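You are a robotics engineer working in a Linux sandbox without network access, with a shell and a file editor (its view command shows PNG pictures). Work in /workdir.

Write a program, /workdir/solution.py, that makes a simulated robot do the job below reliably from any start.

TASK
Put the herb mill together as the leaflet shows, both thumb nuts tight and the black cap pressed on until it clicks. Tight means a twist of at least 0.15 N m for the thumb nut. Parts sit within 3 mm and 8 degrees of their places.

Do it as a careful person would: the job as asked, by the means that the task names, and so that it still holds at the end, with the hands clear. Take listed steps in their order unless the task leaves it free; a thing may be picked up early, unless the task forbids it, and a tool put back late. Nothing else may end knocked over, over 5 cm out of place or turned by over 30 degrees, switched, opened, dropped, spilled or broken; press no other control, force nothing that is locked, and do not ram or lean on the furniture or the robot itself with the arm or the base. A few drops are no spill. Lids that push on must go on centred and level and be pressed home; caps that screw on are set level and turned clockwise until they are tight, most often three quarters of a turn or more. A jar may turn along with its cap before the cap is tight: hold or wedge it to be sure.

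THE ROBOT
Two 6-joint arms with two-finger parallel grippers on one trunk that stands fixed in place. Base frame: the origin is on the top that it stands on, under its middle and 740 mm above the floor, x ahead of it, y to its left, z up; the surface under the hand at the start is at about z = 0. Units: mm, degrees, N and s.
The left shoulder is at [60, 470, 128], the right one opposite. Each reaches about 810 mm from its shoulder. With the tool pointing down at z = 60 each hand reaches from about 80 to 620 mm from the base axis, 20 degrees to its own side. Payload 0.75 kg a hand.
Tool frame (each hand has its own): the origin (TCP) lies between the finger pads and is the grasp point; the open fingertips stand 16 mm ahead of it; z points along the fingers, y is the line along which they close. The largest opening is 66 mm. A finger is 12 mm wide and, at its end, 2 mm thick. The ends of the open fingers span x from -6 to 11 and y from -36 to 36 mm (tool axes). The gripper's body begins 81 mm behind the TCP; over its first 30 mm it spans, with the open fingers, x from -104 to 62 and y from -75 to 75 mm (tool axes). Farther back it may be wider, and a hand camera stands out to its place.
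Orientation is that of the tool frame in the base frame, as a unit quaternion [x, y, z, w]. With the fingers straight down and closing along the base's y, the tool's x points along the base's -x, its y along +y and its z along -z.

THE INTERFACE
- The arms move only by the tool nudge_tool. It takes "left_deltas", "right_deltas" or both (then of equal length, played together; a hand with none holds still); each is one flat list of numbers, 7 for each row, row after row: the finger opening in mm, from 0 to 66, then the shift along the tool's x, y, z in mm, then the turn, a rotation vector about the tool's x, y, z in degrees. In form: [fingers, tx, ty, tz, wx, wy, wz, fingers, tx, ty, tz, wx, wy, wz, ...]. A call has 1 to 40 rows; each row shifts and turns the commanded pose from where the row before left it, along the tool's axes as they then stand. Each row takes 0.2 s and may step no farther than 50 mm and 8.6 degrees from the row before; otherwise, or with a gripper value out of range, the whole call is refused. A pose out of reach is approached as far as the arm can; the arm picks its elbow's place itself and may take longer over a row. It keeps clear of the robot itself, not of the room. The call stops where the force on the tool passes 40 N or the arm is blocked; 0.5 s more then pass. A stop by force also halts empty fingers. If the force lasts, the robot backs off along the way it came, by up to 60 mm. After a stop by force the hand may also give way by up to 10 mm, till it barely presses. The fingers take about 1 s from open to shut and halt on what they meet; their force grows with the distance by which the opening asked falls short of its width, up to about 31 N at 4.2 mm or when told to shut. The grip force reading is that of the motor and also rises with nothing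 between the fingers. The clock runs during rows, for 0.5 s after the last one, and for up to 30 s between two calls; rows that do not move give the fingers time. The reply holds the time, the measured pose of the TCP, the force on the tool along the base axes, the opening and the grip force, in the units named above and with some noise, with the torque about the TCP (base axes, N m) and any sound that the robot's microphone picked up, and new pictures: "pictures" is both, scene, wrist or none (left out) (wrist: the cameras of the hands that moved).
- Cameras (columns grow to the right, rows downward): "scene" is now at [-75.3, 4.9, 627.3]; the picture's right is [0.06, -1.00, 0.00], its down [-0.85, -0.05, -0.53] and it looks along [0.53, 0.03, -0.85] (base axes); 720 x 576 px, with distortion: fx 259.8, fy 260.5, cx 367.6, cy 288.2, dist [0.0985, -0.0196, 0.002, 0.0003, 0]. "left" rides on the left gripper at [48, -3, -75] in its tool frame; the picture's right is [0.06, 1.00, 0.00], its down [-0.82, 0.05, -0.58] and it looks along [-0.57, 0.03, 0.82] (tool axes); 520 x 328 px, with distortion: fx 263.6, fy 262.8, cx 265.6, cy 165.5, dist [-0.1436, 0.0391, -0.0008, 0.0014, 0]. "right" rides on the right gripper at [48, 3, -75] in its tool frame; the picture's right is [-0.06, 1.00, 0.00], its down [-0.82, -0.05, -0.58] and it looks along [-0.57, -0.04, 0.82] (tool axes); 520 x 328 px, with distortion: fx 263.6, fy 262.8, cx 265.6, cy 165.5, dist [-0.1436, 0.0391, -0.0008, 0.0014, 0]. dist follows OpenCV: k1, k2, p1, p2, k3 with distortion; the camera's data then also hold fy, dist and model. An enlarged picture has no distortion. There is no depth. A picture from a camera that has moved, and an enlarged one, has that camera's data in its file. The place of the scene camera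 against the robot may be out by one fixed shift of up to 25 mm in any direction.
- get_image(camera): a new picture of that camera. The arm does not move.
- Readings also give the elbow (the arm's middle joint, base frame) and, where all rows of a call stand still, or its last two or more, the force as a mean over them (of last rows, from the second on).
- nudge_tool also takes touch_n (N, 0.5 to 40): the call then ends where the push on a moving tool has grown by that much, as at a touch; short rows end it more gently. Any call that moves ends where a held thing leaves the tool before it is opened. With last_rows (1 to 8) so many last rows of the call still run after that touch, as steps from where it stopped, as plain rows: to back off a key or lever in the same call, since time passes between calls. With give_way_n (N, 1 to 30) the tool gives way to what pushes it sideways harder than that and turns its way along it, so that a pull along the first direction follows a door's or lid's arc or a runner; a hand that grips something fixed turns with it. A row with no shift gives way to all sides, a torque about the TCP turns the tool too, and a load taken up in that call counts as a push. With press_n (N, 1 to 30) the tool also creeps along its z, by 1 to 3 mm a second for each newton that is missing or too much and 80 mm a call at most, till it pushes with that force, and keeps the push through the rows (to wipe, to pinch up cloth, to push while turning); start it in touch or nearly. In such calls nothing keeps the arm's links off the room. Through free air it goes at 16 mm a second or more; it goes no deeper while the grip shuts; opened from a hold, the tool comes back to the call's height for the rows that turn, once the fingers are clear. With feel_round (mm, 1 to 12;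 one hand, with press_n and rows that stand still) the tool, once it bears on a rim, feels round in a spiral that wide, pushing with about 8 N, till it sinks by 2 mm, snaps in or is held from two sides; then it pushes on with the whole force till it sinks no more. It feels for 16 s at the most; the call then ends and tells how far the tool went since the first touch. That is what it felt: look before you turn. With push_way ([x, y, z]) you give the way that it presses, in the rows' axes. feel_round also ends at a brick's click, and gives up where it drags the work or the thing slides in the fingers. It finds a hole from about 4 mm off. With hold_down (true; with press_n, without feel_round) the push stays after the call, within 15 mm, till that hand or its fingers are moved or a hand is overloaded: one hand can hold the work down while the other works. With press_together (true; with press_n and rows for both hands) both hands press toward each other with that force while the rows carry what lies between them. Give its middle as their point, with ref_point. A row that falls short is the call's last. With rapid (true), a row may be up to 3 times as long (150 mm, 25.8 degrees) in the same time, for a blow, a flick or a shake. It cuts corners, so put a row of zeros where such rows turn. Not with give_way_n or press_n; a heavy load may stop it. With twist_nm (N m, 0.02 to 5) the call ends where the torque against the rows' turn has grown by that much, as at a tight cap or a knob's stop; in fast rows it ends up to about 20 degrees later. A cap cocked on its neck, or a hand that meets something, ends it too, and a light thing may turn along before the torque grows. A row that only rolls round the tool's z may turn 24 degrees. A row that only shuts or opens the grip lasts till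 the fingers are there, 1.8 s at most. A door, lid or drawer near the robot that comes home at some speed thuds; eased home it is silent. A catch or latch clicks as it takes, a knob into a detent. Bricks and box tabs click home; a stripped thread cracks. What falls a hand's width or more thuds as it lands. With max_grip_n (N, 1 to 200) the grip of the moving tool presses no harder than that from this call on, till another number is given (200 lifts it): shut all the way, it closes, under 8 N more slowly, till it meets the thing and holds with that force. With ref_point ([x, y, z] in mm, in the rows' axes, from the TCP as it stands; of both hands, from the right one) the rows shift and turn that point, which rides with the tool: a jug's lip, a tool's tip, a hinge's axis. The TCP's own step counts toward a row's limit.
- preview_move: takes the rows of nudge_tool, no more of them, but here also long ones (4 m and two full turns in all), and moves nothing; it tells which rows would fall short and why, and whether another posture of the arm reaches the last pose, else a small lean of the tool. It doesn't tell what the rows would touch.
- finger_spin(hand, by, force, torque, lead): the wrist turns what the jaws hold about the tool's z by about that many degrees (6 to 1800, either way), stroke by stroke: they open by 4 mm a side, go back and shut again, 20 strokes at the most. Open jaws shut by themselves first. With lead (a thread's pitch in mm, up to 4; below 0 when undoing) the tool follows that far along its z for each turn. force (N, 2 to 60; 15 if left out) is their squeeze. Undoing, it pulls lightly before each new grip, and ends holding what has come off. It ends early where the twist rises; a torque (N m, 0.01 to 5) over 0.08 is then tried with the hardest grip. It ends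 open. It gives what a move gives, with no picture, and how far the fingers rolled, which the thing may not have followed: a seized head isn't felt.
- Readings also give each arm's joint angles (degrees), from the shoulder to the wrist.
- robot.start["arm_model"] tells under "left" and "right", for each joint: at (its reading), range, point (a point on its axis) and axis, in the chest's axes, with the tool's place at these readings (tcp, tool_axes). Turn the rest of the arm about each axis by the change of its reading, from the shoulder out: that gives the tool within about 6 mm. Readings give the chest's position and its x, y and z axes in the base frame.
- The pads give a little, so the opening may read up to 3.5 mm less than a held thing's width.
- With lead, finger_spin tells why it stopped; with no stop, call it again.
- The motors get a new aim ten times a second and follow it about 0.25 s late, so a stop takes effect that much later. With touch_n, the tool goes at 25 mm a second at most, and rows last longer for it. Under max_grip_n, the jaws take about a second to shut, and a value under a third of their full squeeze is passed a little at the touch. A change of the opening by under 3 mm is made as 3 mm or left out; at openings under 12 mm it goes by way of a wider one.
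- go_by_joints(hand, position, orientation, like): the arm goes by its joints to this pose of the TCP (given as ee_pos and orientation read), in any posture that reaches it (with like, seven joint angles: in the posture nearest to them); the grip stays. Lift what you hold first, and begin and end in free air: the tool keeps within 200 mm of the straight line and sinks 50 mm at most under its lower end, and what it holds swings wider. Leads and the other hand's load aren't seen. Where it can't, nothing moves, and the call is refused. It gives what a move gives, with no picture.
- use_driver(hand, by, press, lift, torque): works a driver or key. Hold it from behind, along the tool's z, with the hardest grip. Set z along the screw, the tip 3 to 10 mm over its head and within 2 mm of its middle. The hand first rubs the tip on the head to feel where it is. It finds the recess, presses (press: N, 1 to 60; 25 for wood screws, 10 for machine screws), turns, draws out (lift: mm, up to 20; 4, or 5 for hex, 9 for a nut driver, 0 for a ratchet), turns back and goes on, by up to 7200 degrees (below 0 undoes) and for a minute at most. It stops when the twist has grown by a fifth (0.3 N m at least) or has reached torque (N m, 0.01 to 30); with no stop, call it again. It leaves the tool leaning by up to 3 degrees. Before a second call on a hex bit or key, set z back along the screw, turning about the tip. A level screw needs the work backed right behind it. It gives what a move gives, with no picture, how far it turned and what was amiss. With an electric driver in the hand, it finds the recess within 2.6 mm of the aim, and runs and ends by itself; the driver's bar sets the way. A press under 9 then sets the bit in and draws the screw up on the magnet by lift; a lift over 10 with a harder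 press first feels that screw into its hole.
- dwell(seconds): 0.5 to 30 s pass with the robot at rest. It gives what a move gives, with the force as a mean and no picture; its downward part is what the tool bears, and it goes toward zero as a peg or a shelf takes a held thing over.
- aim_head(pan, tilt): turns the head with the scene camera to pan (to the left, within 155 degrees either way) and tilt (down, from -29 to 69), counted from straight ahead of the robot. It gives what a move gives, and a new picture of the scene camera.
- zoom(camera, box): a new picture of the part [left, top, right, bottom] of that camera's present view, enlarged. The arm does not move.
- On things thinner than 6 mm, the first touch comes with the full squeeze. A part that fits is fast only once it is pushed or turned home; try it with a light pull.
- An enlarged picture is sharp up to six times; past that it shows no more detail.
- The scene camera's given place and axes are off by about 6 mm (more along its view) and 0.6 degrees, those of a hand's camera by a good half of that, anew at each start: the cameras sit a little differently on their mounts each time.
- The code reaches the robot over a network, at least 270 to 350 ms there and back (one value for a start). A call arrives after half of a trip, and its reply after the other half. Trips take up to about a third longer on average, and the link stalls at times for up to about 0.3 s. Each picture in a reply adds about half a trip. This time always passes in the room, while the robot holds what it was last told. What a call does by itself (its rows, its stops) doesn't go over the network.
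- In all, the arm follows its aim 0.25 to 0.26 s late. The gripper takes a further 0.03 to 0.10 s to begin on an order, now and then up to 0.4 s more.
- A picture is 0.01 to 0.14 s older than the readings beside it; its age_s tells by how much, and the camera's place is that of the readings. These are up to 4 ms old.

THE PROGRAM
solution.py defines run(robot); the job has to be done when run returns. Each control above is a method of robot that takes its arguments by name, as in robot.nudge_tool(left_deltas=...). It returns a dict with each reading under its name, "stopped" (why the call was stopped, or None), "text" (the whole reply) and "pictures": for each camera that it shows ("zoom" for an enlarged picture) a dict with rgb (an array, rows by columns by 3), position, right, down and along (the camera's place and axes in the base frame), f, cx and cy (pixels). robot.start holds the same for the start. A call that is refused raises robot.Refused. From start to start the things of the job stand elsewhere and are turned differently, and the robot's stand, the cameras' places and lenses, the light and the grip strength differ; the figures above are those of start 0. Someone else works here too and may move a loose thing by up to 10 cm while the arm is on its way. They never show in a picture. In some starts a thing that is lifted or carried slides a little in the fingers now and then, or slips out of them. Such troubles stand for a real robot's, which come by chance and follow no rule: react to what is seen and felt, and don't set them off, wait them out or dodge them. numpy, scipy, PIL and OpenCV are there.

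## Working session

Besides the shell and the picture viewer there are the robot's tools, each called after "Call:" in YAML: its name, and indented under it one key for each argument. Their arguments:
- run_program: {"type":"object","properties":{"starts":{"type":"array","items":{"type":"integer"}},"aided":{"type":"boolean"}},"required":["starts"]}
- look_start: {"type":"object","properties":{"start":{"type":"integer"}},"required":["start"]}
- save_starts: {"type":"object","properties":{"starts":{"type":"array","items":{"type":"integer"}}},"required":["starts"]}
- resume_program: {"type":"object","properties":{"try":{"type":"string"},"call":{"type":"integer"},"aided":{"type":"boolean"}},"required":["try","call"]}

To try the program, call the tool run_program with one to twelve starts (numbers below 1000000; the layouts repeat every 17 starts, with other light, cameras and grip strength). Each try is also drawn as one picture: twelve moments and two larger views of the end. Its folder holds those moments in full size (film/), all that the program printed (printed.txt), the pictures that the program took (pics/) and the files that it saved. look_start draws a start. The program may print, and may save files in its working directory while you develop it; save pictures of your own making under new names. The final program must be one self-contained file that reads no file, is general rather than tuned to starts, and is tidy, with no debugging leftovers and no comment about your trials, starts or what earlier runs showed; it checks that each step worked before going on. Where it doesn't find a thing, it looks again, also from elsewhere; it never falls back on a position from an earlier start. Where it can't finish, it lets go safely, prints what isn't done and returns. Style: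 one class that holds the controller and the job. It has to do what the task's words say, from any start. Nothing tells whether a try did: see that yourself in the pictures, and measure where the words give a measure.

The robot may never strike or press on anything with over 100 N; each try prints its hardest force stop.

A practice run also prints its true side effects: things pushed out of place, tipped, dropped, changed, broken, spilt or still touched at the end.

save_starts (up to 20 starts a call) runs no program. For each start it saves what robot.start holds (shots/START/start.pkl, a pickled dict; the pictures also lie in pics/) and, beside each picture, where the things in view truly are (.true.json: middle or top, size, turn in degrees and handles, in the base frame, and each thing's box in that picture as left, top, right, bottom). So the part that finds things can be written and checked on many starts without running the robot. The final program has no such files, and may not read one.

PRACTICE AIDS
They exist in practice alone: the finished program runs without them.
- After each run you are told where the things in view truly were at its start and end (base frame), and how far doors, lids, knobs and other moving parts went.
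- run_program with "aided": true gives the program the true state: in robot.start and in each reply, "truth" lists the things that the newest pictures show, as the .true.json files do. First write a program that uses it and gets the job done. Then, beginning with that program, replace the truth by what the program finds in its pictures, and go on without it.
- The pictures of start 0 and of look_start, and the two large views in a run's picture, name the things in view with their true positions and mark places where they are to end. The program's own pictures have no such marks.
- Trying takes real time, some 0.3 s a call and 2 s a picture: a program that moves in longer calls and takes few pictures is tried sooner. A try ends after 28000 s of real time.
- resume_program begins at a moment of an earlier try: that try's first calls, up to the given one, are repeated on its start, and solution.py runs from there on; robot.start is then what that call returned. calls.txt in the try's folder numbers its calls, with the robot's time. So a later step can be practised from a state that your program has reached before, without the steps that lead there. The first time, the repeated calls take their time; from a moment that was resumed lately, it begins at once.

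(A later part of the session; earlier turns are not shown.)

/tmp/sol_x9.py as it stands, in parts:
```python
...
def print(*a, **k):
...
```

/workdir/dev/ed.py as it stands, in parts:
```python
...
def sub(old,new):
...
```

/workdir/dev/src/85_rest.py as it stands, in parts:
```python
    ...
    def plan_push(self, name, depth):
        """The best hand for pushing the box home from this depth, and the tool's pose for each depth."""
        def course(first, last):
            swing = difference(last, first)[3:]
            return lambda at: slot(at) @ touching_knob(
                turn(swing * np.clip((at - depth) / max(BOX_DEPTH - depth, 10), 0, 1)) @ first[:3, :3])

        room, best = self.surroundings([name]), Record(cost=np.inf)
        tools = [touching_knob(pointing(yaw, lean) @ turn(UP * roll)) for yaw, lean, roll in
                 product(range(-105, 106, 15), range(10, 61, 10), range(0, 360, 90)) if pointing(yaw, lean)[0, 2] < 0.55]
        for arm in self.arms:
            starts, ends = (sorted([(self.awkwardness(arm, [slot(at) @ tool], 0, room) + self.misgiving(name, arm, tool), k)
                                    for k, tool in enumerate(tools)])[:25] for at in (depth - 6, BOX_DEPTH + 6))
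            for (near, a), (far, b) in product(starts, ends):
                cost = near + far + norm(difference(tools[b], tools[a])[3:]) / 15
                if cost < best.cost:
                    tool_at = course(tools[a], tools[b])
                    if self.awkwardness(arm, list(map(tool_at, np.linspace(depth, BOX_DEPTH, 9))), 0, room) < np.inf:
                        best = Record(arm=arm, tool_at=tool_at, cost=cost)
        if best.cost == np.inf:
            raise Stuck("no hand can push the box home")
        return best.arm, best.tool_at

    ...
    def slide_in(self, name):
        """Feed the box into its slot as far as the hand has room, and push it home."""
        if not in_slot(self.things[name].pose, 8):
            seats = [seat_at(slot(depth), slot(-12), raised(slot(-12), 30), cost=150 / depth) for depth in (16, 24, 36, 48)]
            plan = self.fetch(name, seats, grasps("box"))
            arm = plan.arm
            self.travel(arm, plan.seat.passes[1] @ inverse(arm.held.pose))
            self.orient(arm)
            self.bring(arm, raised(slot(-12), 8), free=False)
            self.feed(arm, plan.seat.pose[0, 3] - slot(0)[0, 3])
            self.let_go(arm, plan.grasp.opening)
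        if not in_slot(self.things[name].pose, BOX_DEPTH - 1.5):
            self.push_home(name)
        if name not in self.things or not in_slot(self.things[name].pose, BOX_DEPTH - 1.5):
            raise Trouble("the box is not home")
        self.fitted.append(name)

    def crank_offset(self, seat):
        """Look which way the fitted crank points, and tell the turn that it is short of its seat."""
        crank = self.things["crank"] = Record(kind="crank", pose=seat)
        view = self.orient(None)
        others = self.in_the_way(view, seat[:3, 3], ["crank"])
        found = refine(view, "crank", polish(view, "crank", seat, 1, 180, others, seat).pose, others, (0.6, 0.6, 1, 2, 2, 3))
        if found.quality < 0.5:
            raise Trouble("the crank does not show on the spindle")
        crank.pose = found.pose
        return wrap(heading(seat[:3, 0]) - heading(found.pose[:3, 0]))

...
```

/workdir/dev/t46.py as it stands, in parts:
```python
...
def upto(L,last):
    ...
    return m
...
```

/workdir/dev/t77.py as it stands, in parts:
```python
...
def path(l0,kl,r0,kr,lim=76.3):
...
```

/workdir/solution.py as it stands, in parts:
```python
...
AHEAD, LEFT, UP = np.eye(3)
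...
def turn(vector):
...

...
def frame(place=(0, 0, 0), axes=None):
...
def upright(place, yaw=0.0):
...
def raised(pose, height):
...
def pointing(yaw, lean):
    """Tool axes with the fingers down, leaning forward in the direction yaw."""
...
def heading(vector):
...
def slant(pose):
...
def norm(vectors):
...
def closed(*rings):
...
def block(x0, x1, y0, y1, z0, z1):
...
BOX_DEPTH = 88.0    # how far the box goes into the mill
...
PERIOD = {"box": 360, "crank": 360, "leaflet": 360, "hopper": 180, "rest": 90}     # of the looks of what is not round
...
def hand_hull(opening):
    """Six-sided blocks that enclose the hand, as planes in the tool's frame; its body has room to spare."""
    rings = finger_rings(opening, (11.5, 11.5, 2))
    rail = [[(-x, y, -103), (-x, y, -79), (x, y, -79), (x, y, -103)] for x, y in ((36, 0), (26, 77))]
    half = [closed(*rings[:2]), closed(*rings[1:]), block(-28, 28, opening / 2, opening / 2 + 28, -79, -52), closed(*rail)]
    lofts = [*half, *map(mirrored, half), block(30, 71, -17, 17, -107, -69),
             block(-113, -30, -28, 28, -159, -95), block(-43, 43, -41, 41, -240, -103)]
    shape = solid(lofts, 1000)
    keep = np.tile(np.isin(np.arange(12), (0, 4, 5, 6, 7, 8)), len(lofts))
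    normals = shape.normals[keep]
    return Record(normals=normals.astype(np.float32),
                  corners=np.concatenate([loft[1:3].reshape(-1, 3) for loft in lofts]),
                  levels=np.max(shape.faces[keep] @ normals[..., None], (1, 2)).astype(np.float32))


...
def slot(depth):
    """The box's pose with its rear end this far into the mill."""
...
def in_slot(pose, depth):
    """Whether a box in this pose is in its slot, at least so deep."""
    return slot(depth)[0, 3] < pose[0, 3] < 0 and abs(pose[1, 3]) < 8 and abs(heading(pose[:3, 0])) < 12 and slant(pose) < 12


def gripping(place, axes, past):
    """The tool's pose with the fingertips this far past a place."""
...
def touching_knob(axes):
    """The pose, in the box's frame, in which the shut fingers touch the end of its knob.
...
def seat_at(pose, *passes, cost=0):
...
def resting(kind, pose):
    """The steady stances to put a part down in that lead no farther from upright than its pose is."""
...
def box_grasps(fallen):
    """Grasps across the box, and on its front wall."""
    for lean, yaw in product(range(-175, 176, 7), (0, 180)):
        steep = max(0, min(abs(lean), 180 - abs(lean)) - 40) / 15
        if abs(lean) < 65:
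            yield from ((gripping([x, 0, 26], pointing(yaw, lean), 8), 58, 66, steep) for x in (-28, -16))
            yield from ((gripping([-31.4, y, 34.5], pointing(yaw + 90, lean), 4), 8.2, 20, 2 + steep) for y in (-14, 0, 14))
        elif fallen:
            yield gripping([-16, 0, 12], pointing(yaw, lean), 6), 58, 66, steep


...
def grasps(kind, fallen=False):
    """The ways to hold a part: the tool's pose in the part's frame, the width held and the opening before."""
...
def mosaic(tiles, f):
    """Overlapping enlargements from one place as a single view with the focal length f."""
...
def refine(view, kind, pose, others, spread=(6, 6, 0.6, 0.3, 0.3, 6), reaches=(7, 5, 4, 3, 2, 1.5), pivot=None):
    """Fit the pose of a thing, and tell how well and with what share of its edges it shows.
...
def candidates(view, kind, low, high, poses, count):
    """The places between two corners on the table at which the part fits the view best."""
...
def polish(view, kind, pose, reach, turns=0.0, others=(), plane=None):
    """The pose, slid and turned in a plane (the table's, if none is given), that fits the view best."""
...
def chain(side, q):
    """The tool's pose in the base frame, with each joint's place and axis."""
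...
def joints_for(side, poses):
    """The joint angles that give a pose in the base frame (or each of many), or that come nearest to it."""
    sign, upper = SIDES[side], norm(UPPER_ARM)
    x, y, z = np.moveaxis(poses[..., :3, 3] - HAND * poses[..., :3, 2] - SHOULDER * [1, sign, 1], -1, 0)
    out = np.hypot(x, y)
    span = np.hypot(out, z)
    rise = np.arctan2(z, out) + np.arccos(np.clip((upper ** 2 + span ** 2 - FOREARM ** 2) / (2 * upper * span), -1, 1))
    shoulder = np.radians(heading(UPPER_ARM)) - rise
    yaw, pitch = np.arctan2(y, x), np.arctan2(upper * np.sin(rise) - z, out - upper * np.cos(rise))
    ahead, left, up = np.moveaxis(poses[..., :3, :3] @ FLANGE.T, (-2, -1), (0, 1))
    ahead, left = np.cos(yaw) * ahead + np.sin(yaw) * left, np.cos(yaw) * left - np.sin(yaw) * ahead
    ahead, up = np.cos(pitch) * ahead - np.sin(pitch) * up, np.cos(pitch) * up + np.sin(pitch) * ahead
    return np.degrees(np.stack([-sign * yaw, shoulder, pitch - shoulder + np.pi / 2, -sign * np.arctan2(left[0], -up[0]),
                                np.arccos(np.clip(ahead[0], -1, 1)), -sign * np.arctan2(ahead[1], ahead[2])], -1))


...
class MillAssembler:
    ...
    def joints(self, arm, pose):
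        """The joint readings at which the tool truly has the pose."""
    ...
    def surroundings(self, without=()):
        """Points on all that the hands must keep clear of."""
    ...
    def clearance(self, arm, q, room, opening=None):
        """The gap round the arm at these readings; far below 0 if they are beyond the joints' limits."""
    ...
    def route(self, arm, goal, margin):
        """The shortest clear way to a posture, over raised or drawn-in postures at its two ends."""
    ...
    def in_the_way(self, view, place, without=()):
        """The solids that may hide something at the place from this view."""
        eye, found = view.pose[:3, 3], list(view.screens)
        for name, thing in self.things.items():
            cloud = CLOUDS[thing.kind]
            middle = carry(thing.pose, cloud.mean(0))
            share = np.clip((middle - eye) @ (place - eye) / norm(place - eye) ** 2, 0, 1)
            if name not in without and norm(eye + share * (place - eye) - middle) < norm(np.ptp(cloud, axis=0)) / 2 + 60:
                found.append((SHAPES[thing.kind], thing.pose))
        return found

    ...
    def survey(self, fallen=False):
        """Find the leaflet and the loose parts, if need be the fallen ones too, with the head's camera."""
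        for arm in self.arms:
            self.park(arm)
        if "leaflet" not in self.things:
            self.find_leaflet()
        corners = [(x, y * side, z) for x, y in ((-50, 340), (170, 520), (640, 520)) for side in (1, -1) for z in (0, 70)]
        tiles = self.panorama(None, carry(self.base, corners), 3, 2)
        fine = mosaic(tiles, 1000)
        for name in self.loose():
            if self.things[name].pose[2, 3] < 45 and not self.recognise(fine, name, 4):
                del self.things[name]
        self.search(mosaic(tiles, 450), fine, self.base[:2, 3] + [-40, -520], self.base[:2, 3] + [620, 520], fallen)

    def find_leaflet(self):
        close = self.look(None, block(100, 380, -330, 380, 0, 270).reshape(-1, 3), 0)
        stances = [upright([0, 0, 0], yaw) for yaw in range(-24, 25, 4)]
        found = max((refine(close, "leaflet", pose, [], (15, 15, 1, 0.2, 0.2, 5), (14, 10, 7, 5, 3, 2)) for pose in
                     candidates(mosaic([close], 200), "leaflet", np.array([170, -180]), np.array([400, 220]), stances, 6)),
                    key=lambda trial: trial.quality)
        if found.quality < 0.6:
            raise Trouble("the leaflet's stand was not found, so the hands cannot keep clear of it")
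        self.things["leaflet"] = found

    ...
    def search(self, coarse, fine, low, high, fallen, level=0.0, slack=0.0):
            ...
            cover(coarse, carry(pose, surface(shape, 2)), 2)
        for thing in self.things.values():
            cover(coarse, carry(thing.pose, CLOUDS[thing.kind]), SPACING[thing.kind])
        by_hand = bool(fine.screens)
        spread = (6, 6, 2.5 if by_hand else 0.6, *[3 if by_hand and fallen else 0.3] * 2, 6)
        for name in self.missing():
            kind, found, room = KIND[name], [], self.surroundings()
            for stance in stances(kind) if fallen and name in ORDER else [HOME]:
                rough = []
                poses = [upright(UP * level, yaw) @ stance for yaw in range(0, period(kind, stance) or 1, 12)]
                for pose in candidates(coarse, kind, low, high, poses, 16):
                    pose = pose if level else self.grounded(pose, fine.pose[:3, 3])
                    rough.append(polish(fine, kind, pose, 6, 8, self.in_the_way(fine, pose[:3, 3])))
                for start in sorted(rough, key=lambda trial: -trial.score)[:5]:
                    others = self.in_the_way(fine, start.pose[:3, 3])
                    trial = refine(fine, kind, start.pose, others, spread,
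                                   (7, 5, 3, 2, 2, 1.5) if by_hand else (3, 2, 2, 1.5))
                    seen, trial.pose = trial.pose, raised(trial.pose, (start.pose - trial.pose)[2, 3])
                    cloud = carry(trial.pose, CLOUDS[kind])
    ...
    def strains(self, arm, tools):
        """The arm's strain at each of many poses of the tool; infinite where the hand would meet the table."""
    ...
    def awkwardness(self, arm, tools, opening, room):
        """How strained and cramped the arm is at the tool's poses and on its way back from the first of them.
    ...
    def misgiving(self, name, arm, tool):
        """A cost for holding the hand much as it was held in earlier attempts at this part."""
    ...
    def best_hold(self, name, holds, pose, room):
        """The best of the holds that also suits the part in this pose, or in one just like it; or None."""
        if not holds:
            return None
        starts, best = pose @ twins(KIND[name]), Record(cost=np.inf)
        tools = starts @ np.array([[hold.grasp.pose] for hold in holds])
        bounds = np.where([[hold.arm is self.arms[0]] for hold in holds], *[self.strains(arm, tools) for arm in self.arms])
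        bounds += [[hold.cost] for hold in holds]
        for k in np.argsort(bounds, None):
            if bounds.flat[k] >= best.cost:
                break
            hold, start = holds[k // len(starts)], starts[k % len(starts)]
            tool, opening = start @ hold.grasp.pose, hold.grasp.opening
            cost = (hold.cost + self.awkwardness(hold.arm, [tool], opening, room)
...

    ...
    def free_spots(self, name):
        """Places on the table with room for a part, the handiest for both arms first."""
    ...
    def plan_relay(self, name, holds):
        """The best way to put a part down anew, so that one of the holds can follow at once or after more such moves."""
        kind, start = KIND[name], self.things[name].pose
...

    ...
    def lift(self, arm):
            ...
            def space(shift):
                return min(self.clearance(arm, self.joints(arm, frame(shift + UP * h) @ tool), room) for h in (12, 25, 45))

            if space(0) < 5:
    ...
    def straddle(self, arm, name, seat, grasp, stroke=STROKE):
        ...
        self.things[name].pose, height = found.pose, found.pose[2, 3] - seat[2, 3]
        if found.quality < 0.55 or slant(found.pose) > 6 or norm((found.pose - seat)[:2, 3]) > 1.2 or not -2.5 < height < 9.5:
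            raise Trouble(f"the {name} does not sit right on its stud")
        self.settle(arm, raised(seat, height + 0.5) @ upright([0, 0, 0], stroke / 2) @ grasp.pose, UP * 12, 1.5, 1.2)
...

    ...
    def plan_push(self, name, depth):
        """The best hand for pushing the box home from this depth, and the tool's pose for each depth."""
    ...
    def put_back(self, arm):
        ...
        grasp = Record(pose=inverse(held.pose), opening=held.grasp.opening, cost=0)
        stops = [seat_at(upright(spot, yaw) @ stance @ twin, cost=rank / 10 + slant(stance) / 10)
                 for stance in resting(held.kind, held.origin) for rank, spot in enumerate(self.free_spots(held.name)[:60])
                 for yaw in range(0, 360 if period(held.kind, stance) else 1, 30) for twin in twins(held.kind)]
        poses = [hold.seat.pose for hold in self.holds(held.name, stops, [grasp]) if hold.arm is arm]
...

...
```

```bash
cd /workdir/dev; cat src/30_vision.py; cat build.py; cat ed.py
```

```text
# ----------------------------------------------------------------- vision

def new_view(rgb, pose, f, c, dist=None):
    """A picture with its lens; the tone is a log colour that edges are sought in."""
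    return Record(rgb=rgb, tone=np.log(cv2.GaussianBlur(rgb.astype(np.float32), (0, 0), 0.9) + 25), pose=pose,
                  size=np.array(rgb.shape[1::-1]), f=np.array(f), c=np.array(c), dist=dist,
                  maps={}, screens=[], depth=None)


def make_view(picture):
    u, _, v = np.linalg.svd(np.array([picture["right"], picture["down"], picture["along"]], float).T)
    return new_view(picture["rgb"], frame(picture["position"], u @ v), [picture["f"], picture.get("fy", picture["f"])],
                    [picture["cx"], picture["cy"]], picture.get("dist"))


def mosaic(tiles, f):
    """Overlapping enlargements from one place as a single view with the focal length f."""
    low = np.min([-tile.c / tile.f for tile in tiles], 0) * f
    size = (np.max([(tile.size - tile.c) / tile.f for tile in tiles], 0) * f - low).astype(int).tolist()
    rgb, weight = np.zeros((size[1], size[0], 3), np.float32), np.zeros(size[::-1], np.float32)
    for tile in tiles:
        scale = f / tile.f
        warp = np.c_[np.diag(scale), -low - scale * tile.c]
        smooth = cv2.GaussianBlur(tile.rgb.astype(np.float32), (0, 0), 0.35 / scale[0])
        piece = cv2.warpAffine(smooth, warp, size, borderMode=cv2.BORDER_REPLICATE)
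        inner = np.minimum.outer(*[np.minimum(np.arange(n), np.arange(n)[::-1]) for n in tile.size[::-1]])
        share = cv2.warpAffine(inner.astype(np.float32) ** 2, warp, size) + 1e-4
        both = (share > 1) & (weight > 1)
        if both.any():
            piece *= np.median(rgb[both] + 1, 0) / np.median(piece[both] + 1, 0)
        weight += share
        rgb += (piece - rgb) * (share / weight)[..., None]
    view = new_view(np.clip(rgb, 0, 255).astype(np.uint8), tiles[0].pose, [f, f], -low)
    view.screens = tiles[0].screens
    return view


def project(view, points):
    """Pixels of points that are given in the camera's frame."""
    flat = points[..., :2] / np.maximum(points[..., 2:], 1)
    if view.dist is not None:
        k1, k2, p1, p2 = view.dist[:4]
        x, y = flat[..., 0], flat[..., 1]
        r = np.minimum(x * x + y * y, 2.5)
        scale = 1 + k1 * r + k2 * r * r
        flat = np.stack([x * scale + 2 * p1 * x * y + p2 * (r + 2 * x * x),
                         y * scale + p1 * (r + 2 * y * y) + 2 * p2 * x * y], -1)
    return flat * view.f + view.c


def edges_toward(camera, shape, pose):
    """The indices of the edge points that are on the solid's silhouette or on a crease facing the camera."""
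    rays = carry(inverse(pose), camera[:3, 3]) - shape.points
    left, right = np.sum(rays * shape.left, 1) > 0, np.sum(rays * shape.right, 1) > 0
    return np.flatnonzero((left != right) | (shape.crease & left))


def unhidden(camera, shape, pose, seen, others=()):
    for other, place in [*others, (shape, pose)]:
        back = inverse(place)
        seen = seen[~hidden(other, carry(back, camera[:3, 3]), carry(back @ pose, shape.points[seen]))]
    return seen


def outline(view, camera, shape, pose, others=()):
    """The indices of the edge points that the picture shows past the other solids."""
    seen = edges_toward(camera, shape, pose)
    points = carry(inverse(camera) @ pose, shape.points[seen])
    pixels = project(view, points)
    inside = (points[:, 2] > 15) & np.all((pixels > 3) & (pixels < view.size - 4), 1)
    return unhidden(camera, shape, pose, seen[inside], others)


def edge_pixels(view, relative, shape, seen):
    """Pixels of edge points, the edges' normals there and the length that each stands for."""
    pixels = project(view, carry(relative, shape.points[seen]))
    along = project(view, carry(relative, shape.points[seen] + 0.5 * shape.along[seen])) - pixels
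    return pixels, unit(along)[:, ::-1] * [-1, 1], 2 * norm(along) * shape.length[seen]


def edge_strength(gradient, grain=0.012):
    return np.clip((gradient - grain) / (4.2 * grain), 0, 1)


def edge_maps(view, slack):
    """For eight directions, how strong an edge lies within the slack of each pixel."""
    if slack not in view.maps:
        gx, gy = (cv2.Sobel(view.tone, cv2.CV_32F, *way) / 8 for way in ((1, 0), (0, 1)))
        xx, xy, yy = (gx * gx).sum(2), (gx * gy).sum(2), (gy * gy).sum(2)
        angle = 0.5 * np.arctan2(2 * xy, xx - yy)
        gradient = np.sqrt(xx + yy)
        grain = max(0.012, float(np.percentile(gradient[::3, ::3], 60)))
        strength = edge_strength(gradient, grain) * np.hypot(xx - yy, 2 * xy) / (xx + yy + 1e-9)
        disc = cv2.getStructuringElement(cv2.MORPH_ELLIPSE, (2 * slack + 1,) * 2)
        maps = [cv2.GaussianBlur(cv2.dilate(strength * np.cos(angle - np.float32(k * np.pi / 8)) ** 8, disc),
                                 (0, 0), 0.5 + slack / 2) for k in range(8)]
        view.maps[slack] = np.array([maps[k] - 0.35 * maps[(k + 4) % 8] for k in range(8)], np.float16)
    return view.maps[slack]


def directions(normals):
    """Which of the edge maps applies to each normal."""
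    return np.round(np.arctan2(normals[:, 1], normals[:, 0]) * 8 / np.pi).astype(int) % 8


def sweep(view, camera, shape, pose, shifts, slack, others=(), count=90):
    """How well the edges of a solid fit the picture at each of its shifts."""
    relative = inverse(camera) @ pose
    seen = edges_toward(camera, shape, pose)
    total = np.cumsum(edge_pixels(view, relative, shape, seen)[2])
    seen = seen[np.searchsorted(total, (np.arange(2 * count) * 0.618034 % 1) * total[-1])]
    seen = unhidden(camera, shape, pose, seen, others)[:count]
    if len(seen) < 14:
        return np.zeros(len(shifts))
    ways = directions(edge_pixels(view, relative, shape, seen)[1])
    points = carry(relative, shape.points[seen]).astype(np.float32)
    moves = (shifts @ camera[:3, :3]).astype(np.float32)
    maps, scores, alive = edge_maps(view, slack), np.zeros(len(shifts)), np.arange(len(shifts))
    for stage in (slice(0, 13), slice(13, count)):
        moved = points[stage] + moves[alive, None]
        pixels = np.round(project(view, moved)).astype(int)
        u, v = (np.clip(pixels[..., k], 0, view.size[k] - 1) for k in (0, 1))
        shown = (u == pixels[..., 0]) & (v == pixels[..., 1])
        if view.depth is not None:
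            shown &= moved[..., 2] < view.depth[v, u]
        scores[alive] += np.where(shown, maps[ways[stage], v, u], 0.1).sum(1) / len(seen)
        alive = np.argsort(-scores)[:max(40, len(shifts) // 12)]
    return scores


def grid(reach, step, axes=np.eye(3)[:2]):
    """A square of shifts in the plane of two axes."""
    steps = np.arange(-reach, reach + step / 2, step)
    return (steps[:, None, None] * axes[0] + steps[:, None] * axes[1]).reshape(-1, 3)


def match(view, relative, shape, seen, reach):
    """For each edge point the nearby edge in the picture; and the share that lies right on one."""
    pixels, normals, lengths = edge_pixels(view, relative, shape, seen)
    steps = np.arange(-np.ceil(2 * reach) - 2, np.ceil(2 * reach) + 3)
    profile = 0
    for aside in (-1.5, 0, 1.5):
        at = (pixels + aside * normals[:, ::-1] * [1, -1])[:, None] + steps[:, None] * normals[:, None]
        profile = profile + cv2.remap(view.tone, at.astype(np.float32), None, cv2.INTER_LINEAR,
                                      borderMode=cv2.BORDER_REPLICATE) / 3
    gradient = norm(profile[:, 2:] - profile[:, :-2]) / 2
    before, here, after = gradient[:, :-2], gradient[:, 1:-1], gradient[:, 2:]
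    offsets = steps[2:-2] + np.clip((before - after) / np.minimum(2 * (before - 2 * here + after), -1e-9), -0.5, 0.5)
    strength = edge_strength(here) * (here > before) * (here >= after)
    likely = strength * np.exp(-0.5 * (offsets / reach) ** 2)
    best = (np.arange(len(seen)), likely.argmax(1))
    weights = np.minimum(lengths, 6) / 6
    support = np.max(strength * (np.abs(offsets) < 1.5), 1)
    return Record(pixels=pixels + normals * offsets[best][:, None], normals=normals, weights=likely[best] * weights,
                  quality=np.sum(weights * support) / max(weights.sum(), 1e-9))


def fit(scene, spread, reaches=(8, 6, 4, 3, 2, 1.5, 1.5)):
    """Fit parameters, expected within the spread of zero, to the edges in the pictures.

    scene(parameters) lists (view, camera, shape, pose, solids in the way).
    """
    spread = np.array(spread, float)
    x, hessian = np.zeros(len(spread)), np.diag(spread ** -2)

    def misses(values):
        return np.concatenate([
            np.sum((project(view, carry(inverse(camera) @ pose, shape.points[points])) - m.pixels) * m.normals, 1)
            for (view, camera, shape, pose, _), points, m in zip(scene(values), seen, found) if m])

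    for stage, reach in enumerate(reaches):
        items = scene(x)
        if stage % 3 == 0:
            seen = [outline(*item) for item in items]
        found = [match(view, inverse(camera) @ pose, shape, points, reach) if len(points) > 3 else None
                 for (view, camera, shape, pose, _), points in zip(items, seen)]
        if not any(found):
            break
        miss, trust = misses(x), np.concatenate([m.weights for m in found if m])
        slopes = np.stack([(misses(x + 0.01 * way) - miss) / 0.01 for way in np.eye(len(x))], 1)
        step = np.zeros(len(x))
        for _ in range(4):
            weights = trust / (1 + ((miss + slopes @ step) / (0.4 * reach)) ** 2) / 4
            hessian = slopes.T @ (slopes * weights[:, None]) + np.diag(spread ** -2)
            step = -np.linalg.solve(hessian, slopes.T @ (weights * miss) + x / spread ** 2)
        x = x + step
    return Record(x=x, quality=[m.quality if m else 0.0 for m in found], covariance=np.linalg.inv(hessian))


def resect(view, camera, shape, reach, others=(), spread=(20, 4)):
    """Find a camera's pose from a solid at the origin, which may appear off by reach (mm)."""
    middle = shape.points.mean(0)
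    way = unit(middle - camera[:3, 3])
    pixel = norm(middle - camera[:3, 3]) / view.f[0]
    best = (-1, camera)
    if reach > 8 * pixel:
        shifts = grid(reach, 3 * pixel, unit(np.cross(way, camera[:3, :2].T)))
        for roll, nearer in product((-5, 0, 5) if reach > 20 else (0,), (-15, 0, 15) if reach > 20 else (0,)):
            trial = shifted(camera, np.r_[way * nearer, way * roll])
            scores = sweep(view, trial, shape, HOME, shifts, 3, others, 150)
            best = max(best, (scores.max(), frame(-shifts[scores.argmax()]) @ trial), key=lambda b: b[0])
    result = fit(lambda x: [(view, shifted(best[1], x), shape, HOME, others)], np.repeat(spread, 3),
                 (10, 8, 6, 5, 4, 3, 2, 1.5, 1.5))
    return Record(pose=shifted(best[1], result.x), quality=result.quality[0], covariance=result.covariance)


def cover(view, points, spacing):
    """Note in the view's depth map that the points, this far apart on a surface, hide what is behind them."""
    points = carry(inverse(view.pose), points)
    points = points[np.argsort(-points[:, 2])[:np.sum(points[:, 2] > 15)]]
    depth = np.full(view.size[::-1], np.inf, np.float32)
    for pixel, z in zip(np.clip(project(view, points), -1e4, 1e4).round().astype(int).tolist(), points[:, 2].tolist()):
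        cv2.circle(depth, pixel, int(0.7 * spacing * view.f[0] / z) + 2, z - 6, -1)
    view.depth = depth if view.depth is None else np.minimum(view.depth, depth)


def refine(view, kind, pose, others, spread=(6, 6, 0.6, 0.3, 0.3, 6), reaches=(7, 5, 4, 3, 2, 1.5), pivot=None):
    """Fit the pose of a thing, and tell how well and with what share of its edges it shows.

    The spread is that of shifts along and turns about the axes of the pivot.
    """
    shape = SHAPES[kind]
    if pivot is None:
        pivot, spread = frame(pose[:3, 3]), np.r_[spread[:5], spread[5] if period(kind, pose) else 0.01]
    relative = inverse(pivot) @ pose
    result = fit(lambda x: [(view, view.pose, shape, pivot @ shifted(HOME, x) @ relative, others)], spread, reaches)
    pose = pivot @ shifted(HOME, result.x) @ relative
    whole = unhidden(view.pose, shape, pose, edges_toward(view.pose, shape, pose))
    share = shape.length[outline(view, view.pose, shape, pose, others)].sum() / shape.length[whole].sum()
    return Record(kind=kind, pose=pose, quality=result.quality[0], share=share, covariance=result.covariance)


def evidence(view, kind, pose, others):
    """The length (mm) of a thing's edges that shows, less a fifth of all that should; edges on one line count once."""
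    distance = norm(view.pose[:3, 3] - pose[:3, 3])
    if view.f[0] > 3 * distance:
        view = mosaic([view], 2.5 * distance)
    seen = outline(view, view.pose, SHAPES[kind], pose, others)
    pixels, normals, lengths = edge_pixels(view, inverse(view.pose) @ pose, SHAPES[kind], seen)
    crowding = (np.exp(-norm(pixels[:, None] - pixels) ** 2 / 8) * np.abs(normals @ normals.T)) @ lengths / 5
    u, v = pixels.round().astype(int).T
    support = edge_maps(view, 1)[directions(normals), v, u]
    return (lengths / np.maximum(crowding, 1)) @ (support - 0.2) * distance / view.f[0]


def candidates(view, kind, low, high, poses, count):
    """The places between two corners on the table at which the part fits the view best."""
    cell = norm(view.pose[:3, 3] - np.r_[(low + high) / 2, 0]) / 4.5
    counts = np.ceil((high - low) / cell).astype(int)
    half = (high - low) / counts / 2
    step = 2.6 * 4.5 * cell / view.f[0]
    shifts = grid(half.max(), step)
    shifts = shifts[np.all(np.abs(shifts[:, :2]) < half + step / 2, 1)]
    found = []
    for index, stance in product(np.ndindex(*counts), poses):
        pose = frame(np.r_[low + (2 * np.array(index) + 1) * half, 0]) @ stance
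        scores = sweep(view, view.pose, SHAPES[kind], pose, shifts, 2)
        for _ in range(3):
            best = shifts[scores.argmax()]
            found.append((scores.max(), frame(best) @ pose))
            scores[norm(shifts - best) < 15] = -1
    kept = []
    for _, pose in sorted(found, key=lambda entry: -entry[0]):
        if len(kept) < count and sum(norm(pose[:3, 3] - other[:3, 3]) < 15 for other in kept) < min(len(poses), 2):
            kept.append(pose)
    return kept


def polish(view, kind, pose, reach, turns=0.0, others=(), plane=None):
    """The pose, slid and turned in a plane (the table's, if none is given), that fits the view best."""
    if plane is None:
        plane, turns = frame(carry(pose, CLOUDS[kind].mean(0))), turns * bool(period(kind, pose))
    distance = norm(view.pose[:3, 3] - plane[:3, 3])
    if view.f[0] > 2.2 * distance:
        view = mosaic([view], 1.7 * distance)
    step = 1.5 * distance / view.f[0]
    angle = max(np.degrees(1.5 * step / norm(carry(inverse(plane) @ pose, CLOUDS[kind])[:, :2]).max()), 2)
    shifts, best = grid(reach, step, plane[:3, :2].T), (-1, pose)
    for k in range(-round(turns / angle), round(turns / angle) + 1):
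        trial = plane @ upright([0, 0, 0], k * angle) @ inverse(plane) @ pose
        scores = sweep(view, view.pose, SHAPES[kind], trial, shifts, 1, others, 150)
        best = max(best, (scores.max(), frame(shifts[scores.argmax()]) @ trial), key=lambda entry: entry[0])
    return Record(score=best[0], pose=best[1])

import glob,sys
src=''.join(open(f).read() for f in sorted(glob.glob('/workdir/dev/src/*.py')))
open('/workdir/dev/mill.py','w').write(src)
if len(sys.argv)>1 and sys.argv[1]=='final': open('/workdir/solution.py','w').write(src)
elif len(sys.argv)>1: open('/workdir/solution.py','w').write(src+'\n'+open('/workdir/dev/debug.py').read()+'\n'+open(f'/workdir/dev/{sys.argv[1]}.py').read())
import glob
def _find(text):
    hits=[p for p in sorted(glob.glob('/workdir/dev/src/*.py')) if text in open(p).read()]
    assert len(hits)==1 and open(hits[0]).read().count(text)==1,(hits,text[:70]); return hits[0]
def sub(old,new):
    p=_find(old); s=open(p).read(); open(p,'w').write(s.replace(old,new))
def between(a,b,new):
    p=_find(a); s=open(p).read(); i=s.index(a); j=s.index(b,i) if b else len(s); open(p,'w').write(s[:i]+new+s[j:])
```

```bash
cd /workdir/dev; cat > /tmp/e2.py <<'E'
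import sys; sys.path.insert(0,'/workdir/dev')
from ed import *
sub("""    half = [closed(*rings[:2]), closed(*rings[1:]), block(-28, 28, opening / 2, opening / 2 + 28, -79, -52), closed(*rail)]
""","""    carriage = block(-28, 28, opening / 2, opening / 2 + 28, -79, -52)
    half = [closed(*rings[:2]), closed(*rings[1:]), carriage, closed(*rail)]
""")
sub("""    return slot(depth)[0, 3] < pose[0, 3] < 0 and abs(pose[1, 3]) < 8 and abs(heading(pose[:3, 0])) < 12 and slant(pose) < 12
""","""    straight = abs(heading(pose[:3, 0])) < 12 and slant(pose) < 12
    return straight and slot(depth)[0, 3] < pose[0, 3] < 0 and abs(pose[1, 3]) < 8
""")
sub("""            yield from ((gripping([-31.4, y, 34.5], pointing(yaw + 90, lean), 4), 8.2, 20, 2 + steep) for y in (-14, 0, 14))
""","""            yield from ((gripping([-31.4, y, 34.5], pointing(yaw + 90, lean), 4), 8.2, 20, 2 + steep)
                        for y in (-14, 0, 14))
""")
sub("""    return np.degrees(np.stack([-sign * yaw, shoulder, pitch - shoulder + np.pi / 2, -sign * np.arctan2(left[0], -up[0]),
                                np.arccos(np.clip(ahead[0], -1, 1)), -sign * np.arctan2(ahead[1], ahead[2])], -1))
""","""    wrist = [-sign * np.arctan2(left[0], -up[0]), np.arccos(np.clip(ahead[0], -1, 1)),
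             -sign * np.arctan2(ahead[1], ahead[2])]
    return np.degrees(np.stack([-sign * yaw, shoulder, pitch - shoulder + np.pi / 2, *wrist], -1))
""")
sub("""            if name not in without and norm(eye + share * (place - eye) - middle) < norm(np.ptp(cloud, axis=0)) / 2 + 60:
""","""            aside = norm(eye + share * (place - eye) - middle)
            if name not in without and aside < norm(np.ptp(cloud, axis=0)) / 2 + 60:
""")
sub("""        corners = [(x, y * side, z) for x, y in ((-50, 340), (170, 520), (640, 520)) for side in (1, -1) for z in (0, 70)]
""","""        corners = [(x, y * side, z) for x, y in ((-50, 340), (170, 520), (640, 520))
                   for side in (1, -1) for z in (0, 70)]
""")
sub("""        stances = [upright([0, 0, 0], yaw) for yaw in range(-24, 25, 4)]
        found = max((refine(close, "leaflet", pose, [], (15, 15, 1, 0.2, 0.2, 5), (14, 10, 7, 5, 3, 2)) for pose in
                     candidates(mosaic([close], 200), "leaflet", np.array([170, -180]), np.array([400, 220]), stances, 6)),
                    key=lambda trial: trial.quality)
""","""        headings = [upright([0, 0, 0], yaw) for yaw in range(-24, 25, 4)]
        rough = candidates(mosaic([close], 200), "leaflet", np.array([170, -180]), np.array([400, 220]), headings, 6)
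        found = max((refine(close, "leaflet", pose, [], (15, 15, 1, 0.2, 0.2, 5), (14, 10, 7, 5, 3, 2))
                     for pose in rough), key=lambda trial: trial.quality)
""")
sub("""            rough = []
            for place, way, yaw in product(places, range(0, 360 if tilt % 180 else 1, 30), range(0, PERIOD.get(kind, 1), 8)):
""","""            rough, ways = [], range(0, 360 if tilt % 180 else 1, 30)
            for place, way, yaw in product(places, ways, range(0, PERIOD.get(kind, 1), 8)):
""")
sub("""        bounds = np.where([[hold.arm is self.arms[0]] for hold in holds], *[self.strains(arm, tools) for arm in self.arms])
""","""        by_left = [[hold.arm is self.arms[0]] for hold in holds]
        bounds = np.where(by_left, *[self.strains(arm, tools) for arm in self.arms])
""")
sub('''"""The best way to put a part down anew, so that one of the holds can follow at once or after more such moves."""''',
    '''"""The best way to put a part down anew, so that one of the holds can follow, maybe after more such moves."""''')
sub("""                return min(self.clearance(arm, self.joints(arm, frame(shift + UP * h) @ tool), room) for h in (12, 25, 45))
""","""                return min(self.clearance(arm, self.joints(arm, frame(shift + UP * height) @ tool), room)
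                           for height in (12, 25, 45))
""")
sub("""        if found.quality < 0.55 or slant(found.pose) > 6 or norm((found.pose - seat)[:2, 3]) > 1.2 or not -2.5 < height < 9.5:
""","""        askew = slant(found.pose) > 6 or norm((found.pose - seat)[:2, 3]) > 1.2
        if found.quality < 0.55 or askew or not -2.5 < height < 9.5:
""")
sub("""        tools = [touching_knob(pointing(yaw, lean) @ turn(UP * roll)) for yaw, lean, roll in
                 product(range(-105, 106, 15), range(10, 61, 10), range(0, 360, 90)) if pointing(yaw, lean)[0, 2] < 0.55]
        for arm in self.arms:
            starts, ends = (sorted([(self.awkwardness(arm, [slot(at) @ tool], 0, room) + self.misgiving(name, arm, tool), k)
                                    for k, tool in enumerate(tools)])[:25] for at in (depth - 6, BOX_DEPTH + 6))
            for (near, a), (far, b) in product(starts, ends):
""","""        ways = [pointing(yaw, lean) for yaw, lean in product(range(-105, 106, 15), range(10, 61, 10))]
        tools = [touching_knob(way @ turn(UP * roll)) for way in ways if way[0, 2] < 0.55 for roll in range(0, 360, 90)]
        for arm in self.arms:
            for (near, a), (far, b) in product(ranked(arm, depth - 6), ranked(arm, BOX_DEPTH + 6)):
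""")
sub("""        room, best = self.surroundings([name]), Record(cost=np.inf)
        ways =""","""        def ranked(arm, at):
            return sorted((self.awkwardness(arm, [slot(at) @ tool], 0, room) + self.misgiving(name, arm, tool), k)
                          for k, tool in enumerate(tools))[:25]

        room, best = self.surroundings([name]), Record(cost=np.inf)
        ways =""")
sub("""            seats = [seat_at(slot(depth), slot(-12), raised(slot(-12), 30), cost=150 / depth) for depth in (16, 24, 36, 48)]
""","""            seats = [seat_at(slot(depth), slot(-12), raised(slot(-12), 30), cost=150 / depth)
                     for depth in (16, 24, 36, 48)]
""")
sub("""        found = refine(view, "crank", polish(view, "crank", seat, 1, 180, others, seat).pose, others, (0.6, 0.6, 1, 2, 2, 3))
""","""        rough = polish(view, "crank", seat, 1, 180, others, seat)
        found = refine(view, "crank", rough.pose, others, (0.6, 0.6, 1, 2, 2, 3))
""")
sub("""        stops = [seat_at(upright(spot, yaw) @ stance @ twin, cost=rank / 10 + slant(stance) / 10)
                 for stance in resting(held.kind, held.origin) for rank, spot in enumerate(self.free_spots(held.name)[:60])
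""","""        spots = self.free_spots(held.name)[:60]
        stops = [seat_at(upright(spot, yaw) @ stance @ twin, cost=rank / 10 + slant(stance) / 10)
                 for stance in resting(held.kind, held.origin) for rank, spot in enumerate(spots)
""")
E
python3 /tmp/e2.py; python3 build.py final; awk 'length>120' ../solution.py; cat h.py t46.py; diff src_062/85_rest.py src/85_rest.py
```

```text
# offline helper: from h import *
import sys; sys.path.insert(0,'/workdir/dev')
exec(open('/workdir/dev/mill.py').read()); exec(open('/workdir/dev/debug.py').read())
from mont import mont
def load(p): return pickle.load(open('/workdir/runs/'+p if p.endswith('.pkl') else '/workdir/runs/'+p+'/data.pkl','rb'))
import glob
class Fake:
    Refused=Exception
def offline(layout):
    """a controller with true things, no robot"""
    D=load(glob.glob('/workdir/runs/01[89]_start%d'%layout)[0].split('/')[-1]); r=Fake(); r.start=pickle.load(open('/workdir/shots/%d/start.pkl'%layout,'rb'))
    m=MillAssembler(r); m.base=frame(np.r_[-mill_xy(D['base']),0]); m.things=dict(mill=Record(kind='mill',pose=HOME),**true_things(D['truth0'],D['base']))
    m.things.setdefault('spindle rest',Record(kind='rest',pose=frame([70,-160,0]))); m.things.setdefault('leaflet',Record(kind='leaflet',pose=frame([287,0,0])))
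    for a in m.arms: a.q=PARKED.copy()
    return m
from h import *
def upto(L,last):
    m=offline(L)
    for n in ORDER[:ORDER.index(last)]: m.things[n].pose=m.seats(n)[0].pose; m.fitted.append(n)
    return m
if __name__=='__main__':
  for name in ('collar','second nut'):
    m=upto(8,name); room=m.surroundings([name]); print(name,m.things[name].pose[:3,3]); k=KIND[name]
    for g in grasps(k,True):
        best=[]
        for a in m.arms:
            for t in twins(k):
                T=m.things[name].pose@t@g.pose; q=m.joints(a,T)
                if within_limits(q): best.append((round(m.clearance(a,q,room,g.opening),1),round(float(m.awkwardness(a,[T],g.opening,room)),1),a.side[0],q.round().tolist()))
        print('lean %.0f'%(180-slant(g.pose)),'cam %.1f'%g.pose[2,0],'cost %.1f'%g.cost,sorted(best,reverse=True)[:2])
55a56,59
>         def ranked(arm, at):
>             return sorted((self.awkwardness(arm, [slot(at) @ tool], 0, room) + self.misgiving(name, arm, tool), k)
>                           for k, tool in enumerate(tools))[:25]
> 
57,58c61,62
<         tools = [touching_knob(pointing(yaw, lean) @ turn(UP * roll)) for yaw, lean, roll in
<                  product(range(-105, 106, 15), range(10, 61, 10), range(0, 360, 90)) if pointing(yaw, lean)[0, 2] < 0.55]
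---
>         ways = [pointing(yaw, lean) for yaw, lean in product(range(-105, 106, 15), range(10, 61, 10))]
>         tools = [touching_knob(way @ turn(UP * roll)) for way in ways if way[0, 2] < 0.55 for roll in range(0, 360, 90)]
60,62c64
<             starts, ends = (sorted([(self.awkwardness(arm, [slot(at) @ tool], 0, room) + self.misgiving(name, arm, tool), k)
<                                     for k, tool in enumerate(tools)])[:25] for at in (depth - 6, BOX_DEPTH + 6))
<             for (near, a), (far, b) in product(starts, ends):
---
>             for (near, a), (far, b) in product(ranked(arm, depth - 6), ranked(arm, BOX_DEPTH + 6)):
99c101,102
<             seats = [seat_at(slot(depth), slot(-12), raised(slot(-12), 30), cost=150 / depth) for depth in (16, 24, 36, 48)]
---
>             seats = [seat_at(slot(depth), slot(-12), raised(slot(-12), 30), cost=150 / depth)
>                      for depth in (16, 24, 36, 48)]
118c121,122
<         found = refine(view, "crank", polish(view, "crank", seat, 1, 180, others, seat).pose, others, (0.6, 0.6, 1, 2, 2, 3))
---
>         rough = polish(view, "crank", seat, 1, 180, others, seat)
>         found = refine(view, "crank", rough.pose, others, (0.6, 0.6, 1, 2, 2, 3))
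```

```bash
cd /workdir/dev; cat > t79.py <<'E'
from t46 import *
import builtins, dis, types, importlib.util
spec=importlib.util.spec_from_file_location('sol','/workdir/solution.py'); sol=importlib.util.module_from_spec(spec); spec.loader.exec_module(sol)
def walk(c):
    for i in dis.get_instructions(c):
        if i.opname in('LOAD_GLOBAL',) and not hasattr(sol,i.argval) and not hasattr(builtins,i.argval): print('undefined',i.argval,c.co_name)
    for k in c.co_consts:
        if isinstance(k,types.CodeType): walk(k)
src=open('/workdir/solution.py').read(); walk(compile(src,'s','exec'))
import re
for n in sorted(set(re.findall(r'self\.(\w+)\(',src))):
    if not hasattr(sol.MillAssembler,n): print('no method',n)
for n in re.findall(r'^\s*def (\w+)',src,re.M)+re.findall(r'^([A-Z_]+) =',src,re.M):
    if len(re.findall(r'\b'+n+r'\b',src))<2: print('unused',n)
m=upto(0,'box'); a,w=m.plan_push('box',24); print(a.side,m.joints(a,w(24)).round(),m.joints(a,w(88)).round(),len(grasps('box')),in_slot(slot(30),20),in_slot(slot(10),20))
q=np.array([40.,10,100,20,60,30]); print(joints_for('left',chain('left',q).pose),joints_for('right',np.array([chain('right',q).pose]*2)))
print(m.route(a,m.joints(a,w(24)@frame(UP*-45)),28))
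E
python3 t79.py; cp -r src src_068
```

```text
unused __init__
left [ 68.  23.  96.   7.  54. -41.] [ 72.  22. 105. -36.  35. -22.] 140 True False
[ 40.  10. 100.  20.  60.  30.] [[ 40.  10. 100.  20.  60.  30.]
 [ 40.  10. 100.  20.  60.  30.]]
[(array([ 20., -20.,  70.,   0., 100.,   0.]), array([ 67.47,  15.15,  86.63,   6.45,  70.38, -39.28])), (array([ 67.47,  15.15,  86.63,   6.45,  70.38, -39.28]), array([ 67.47,  18.48,  93.61,   7.01,  60.13, -40.61]))]
```

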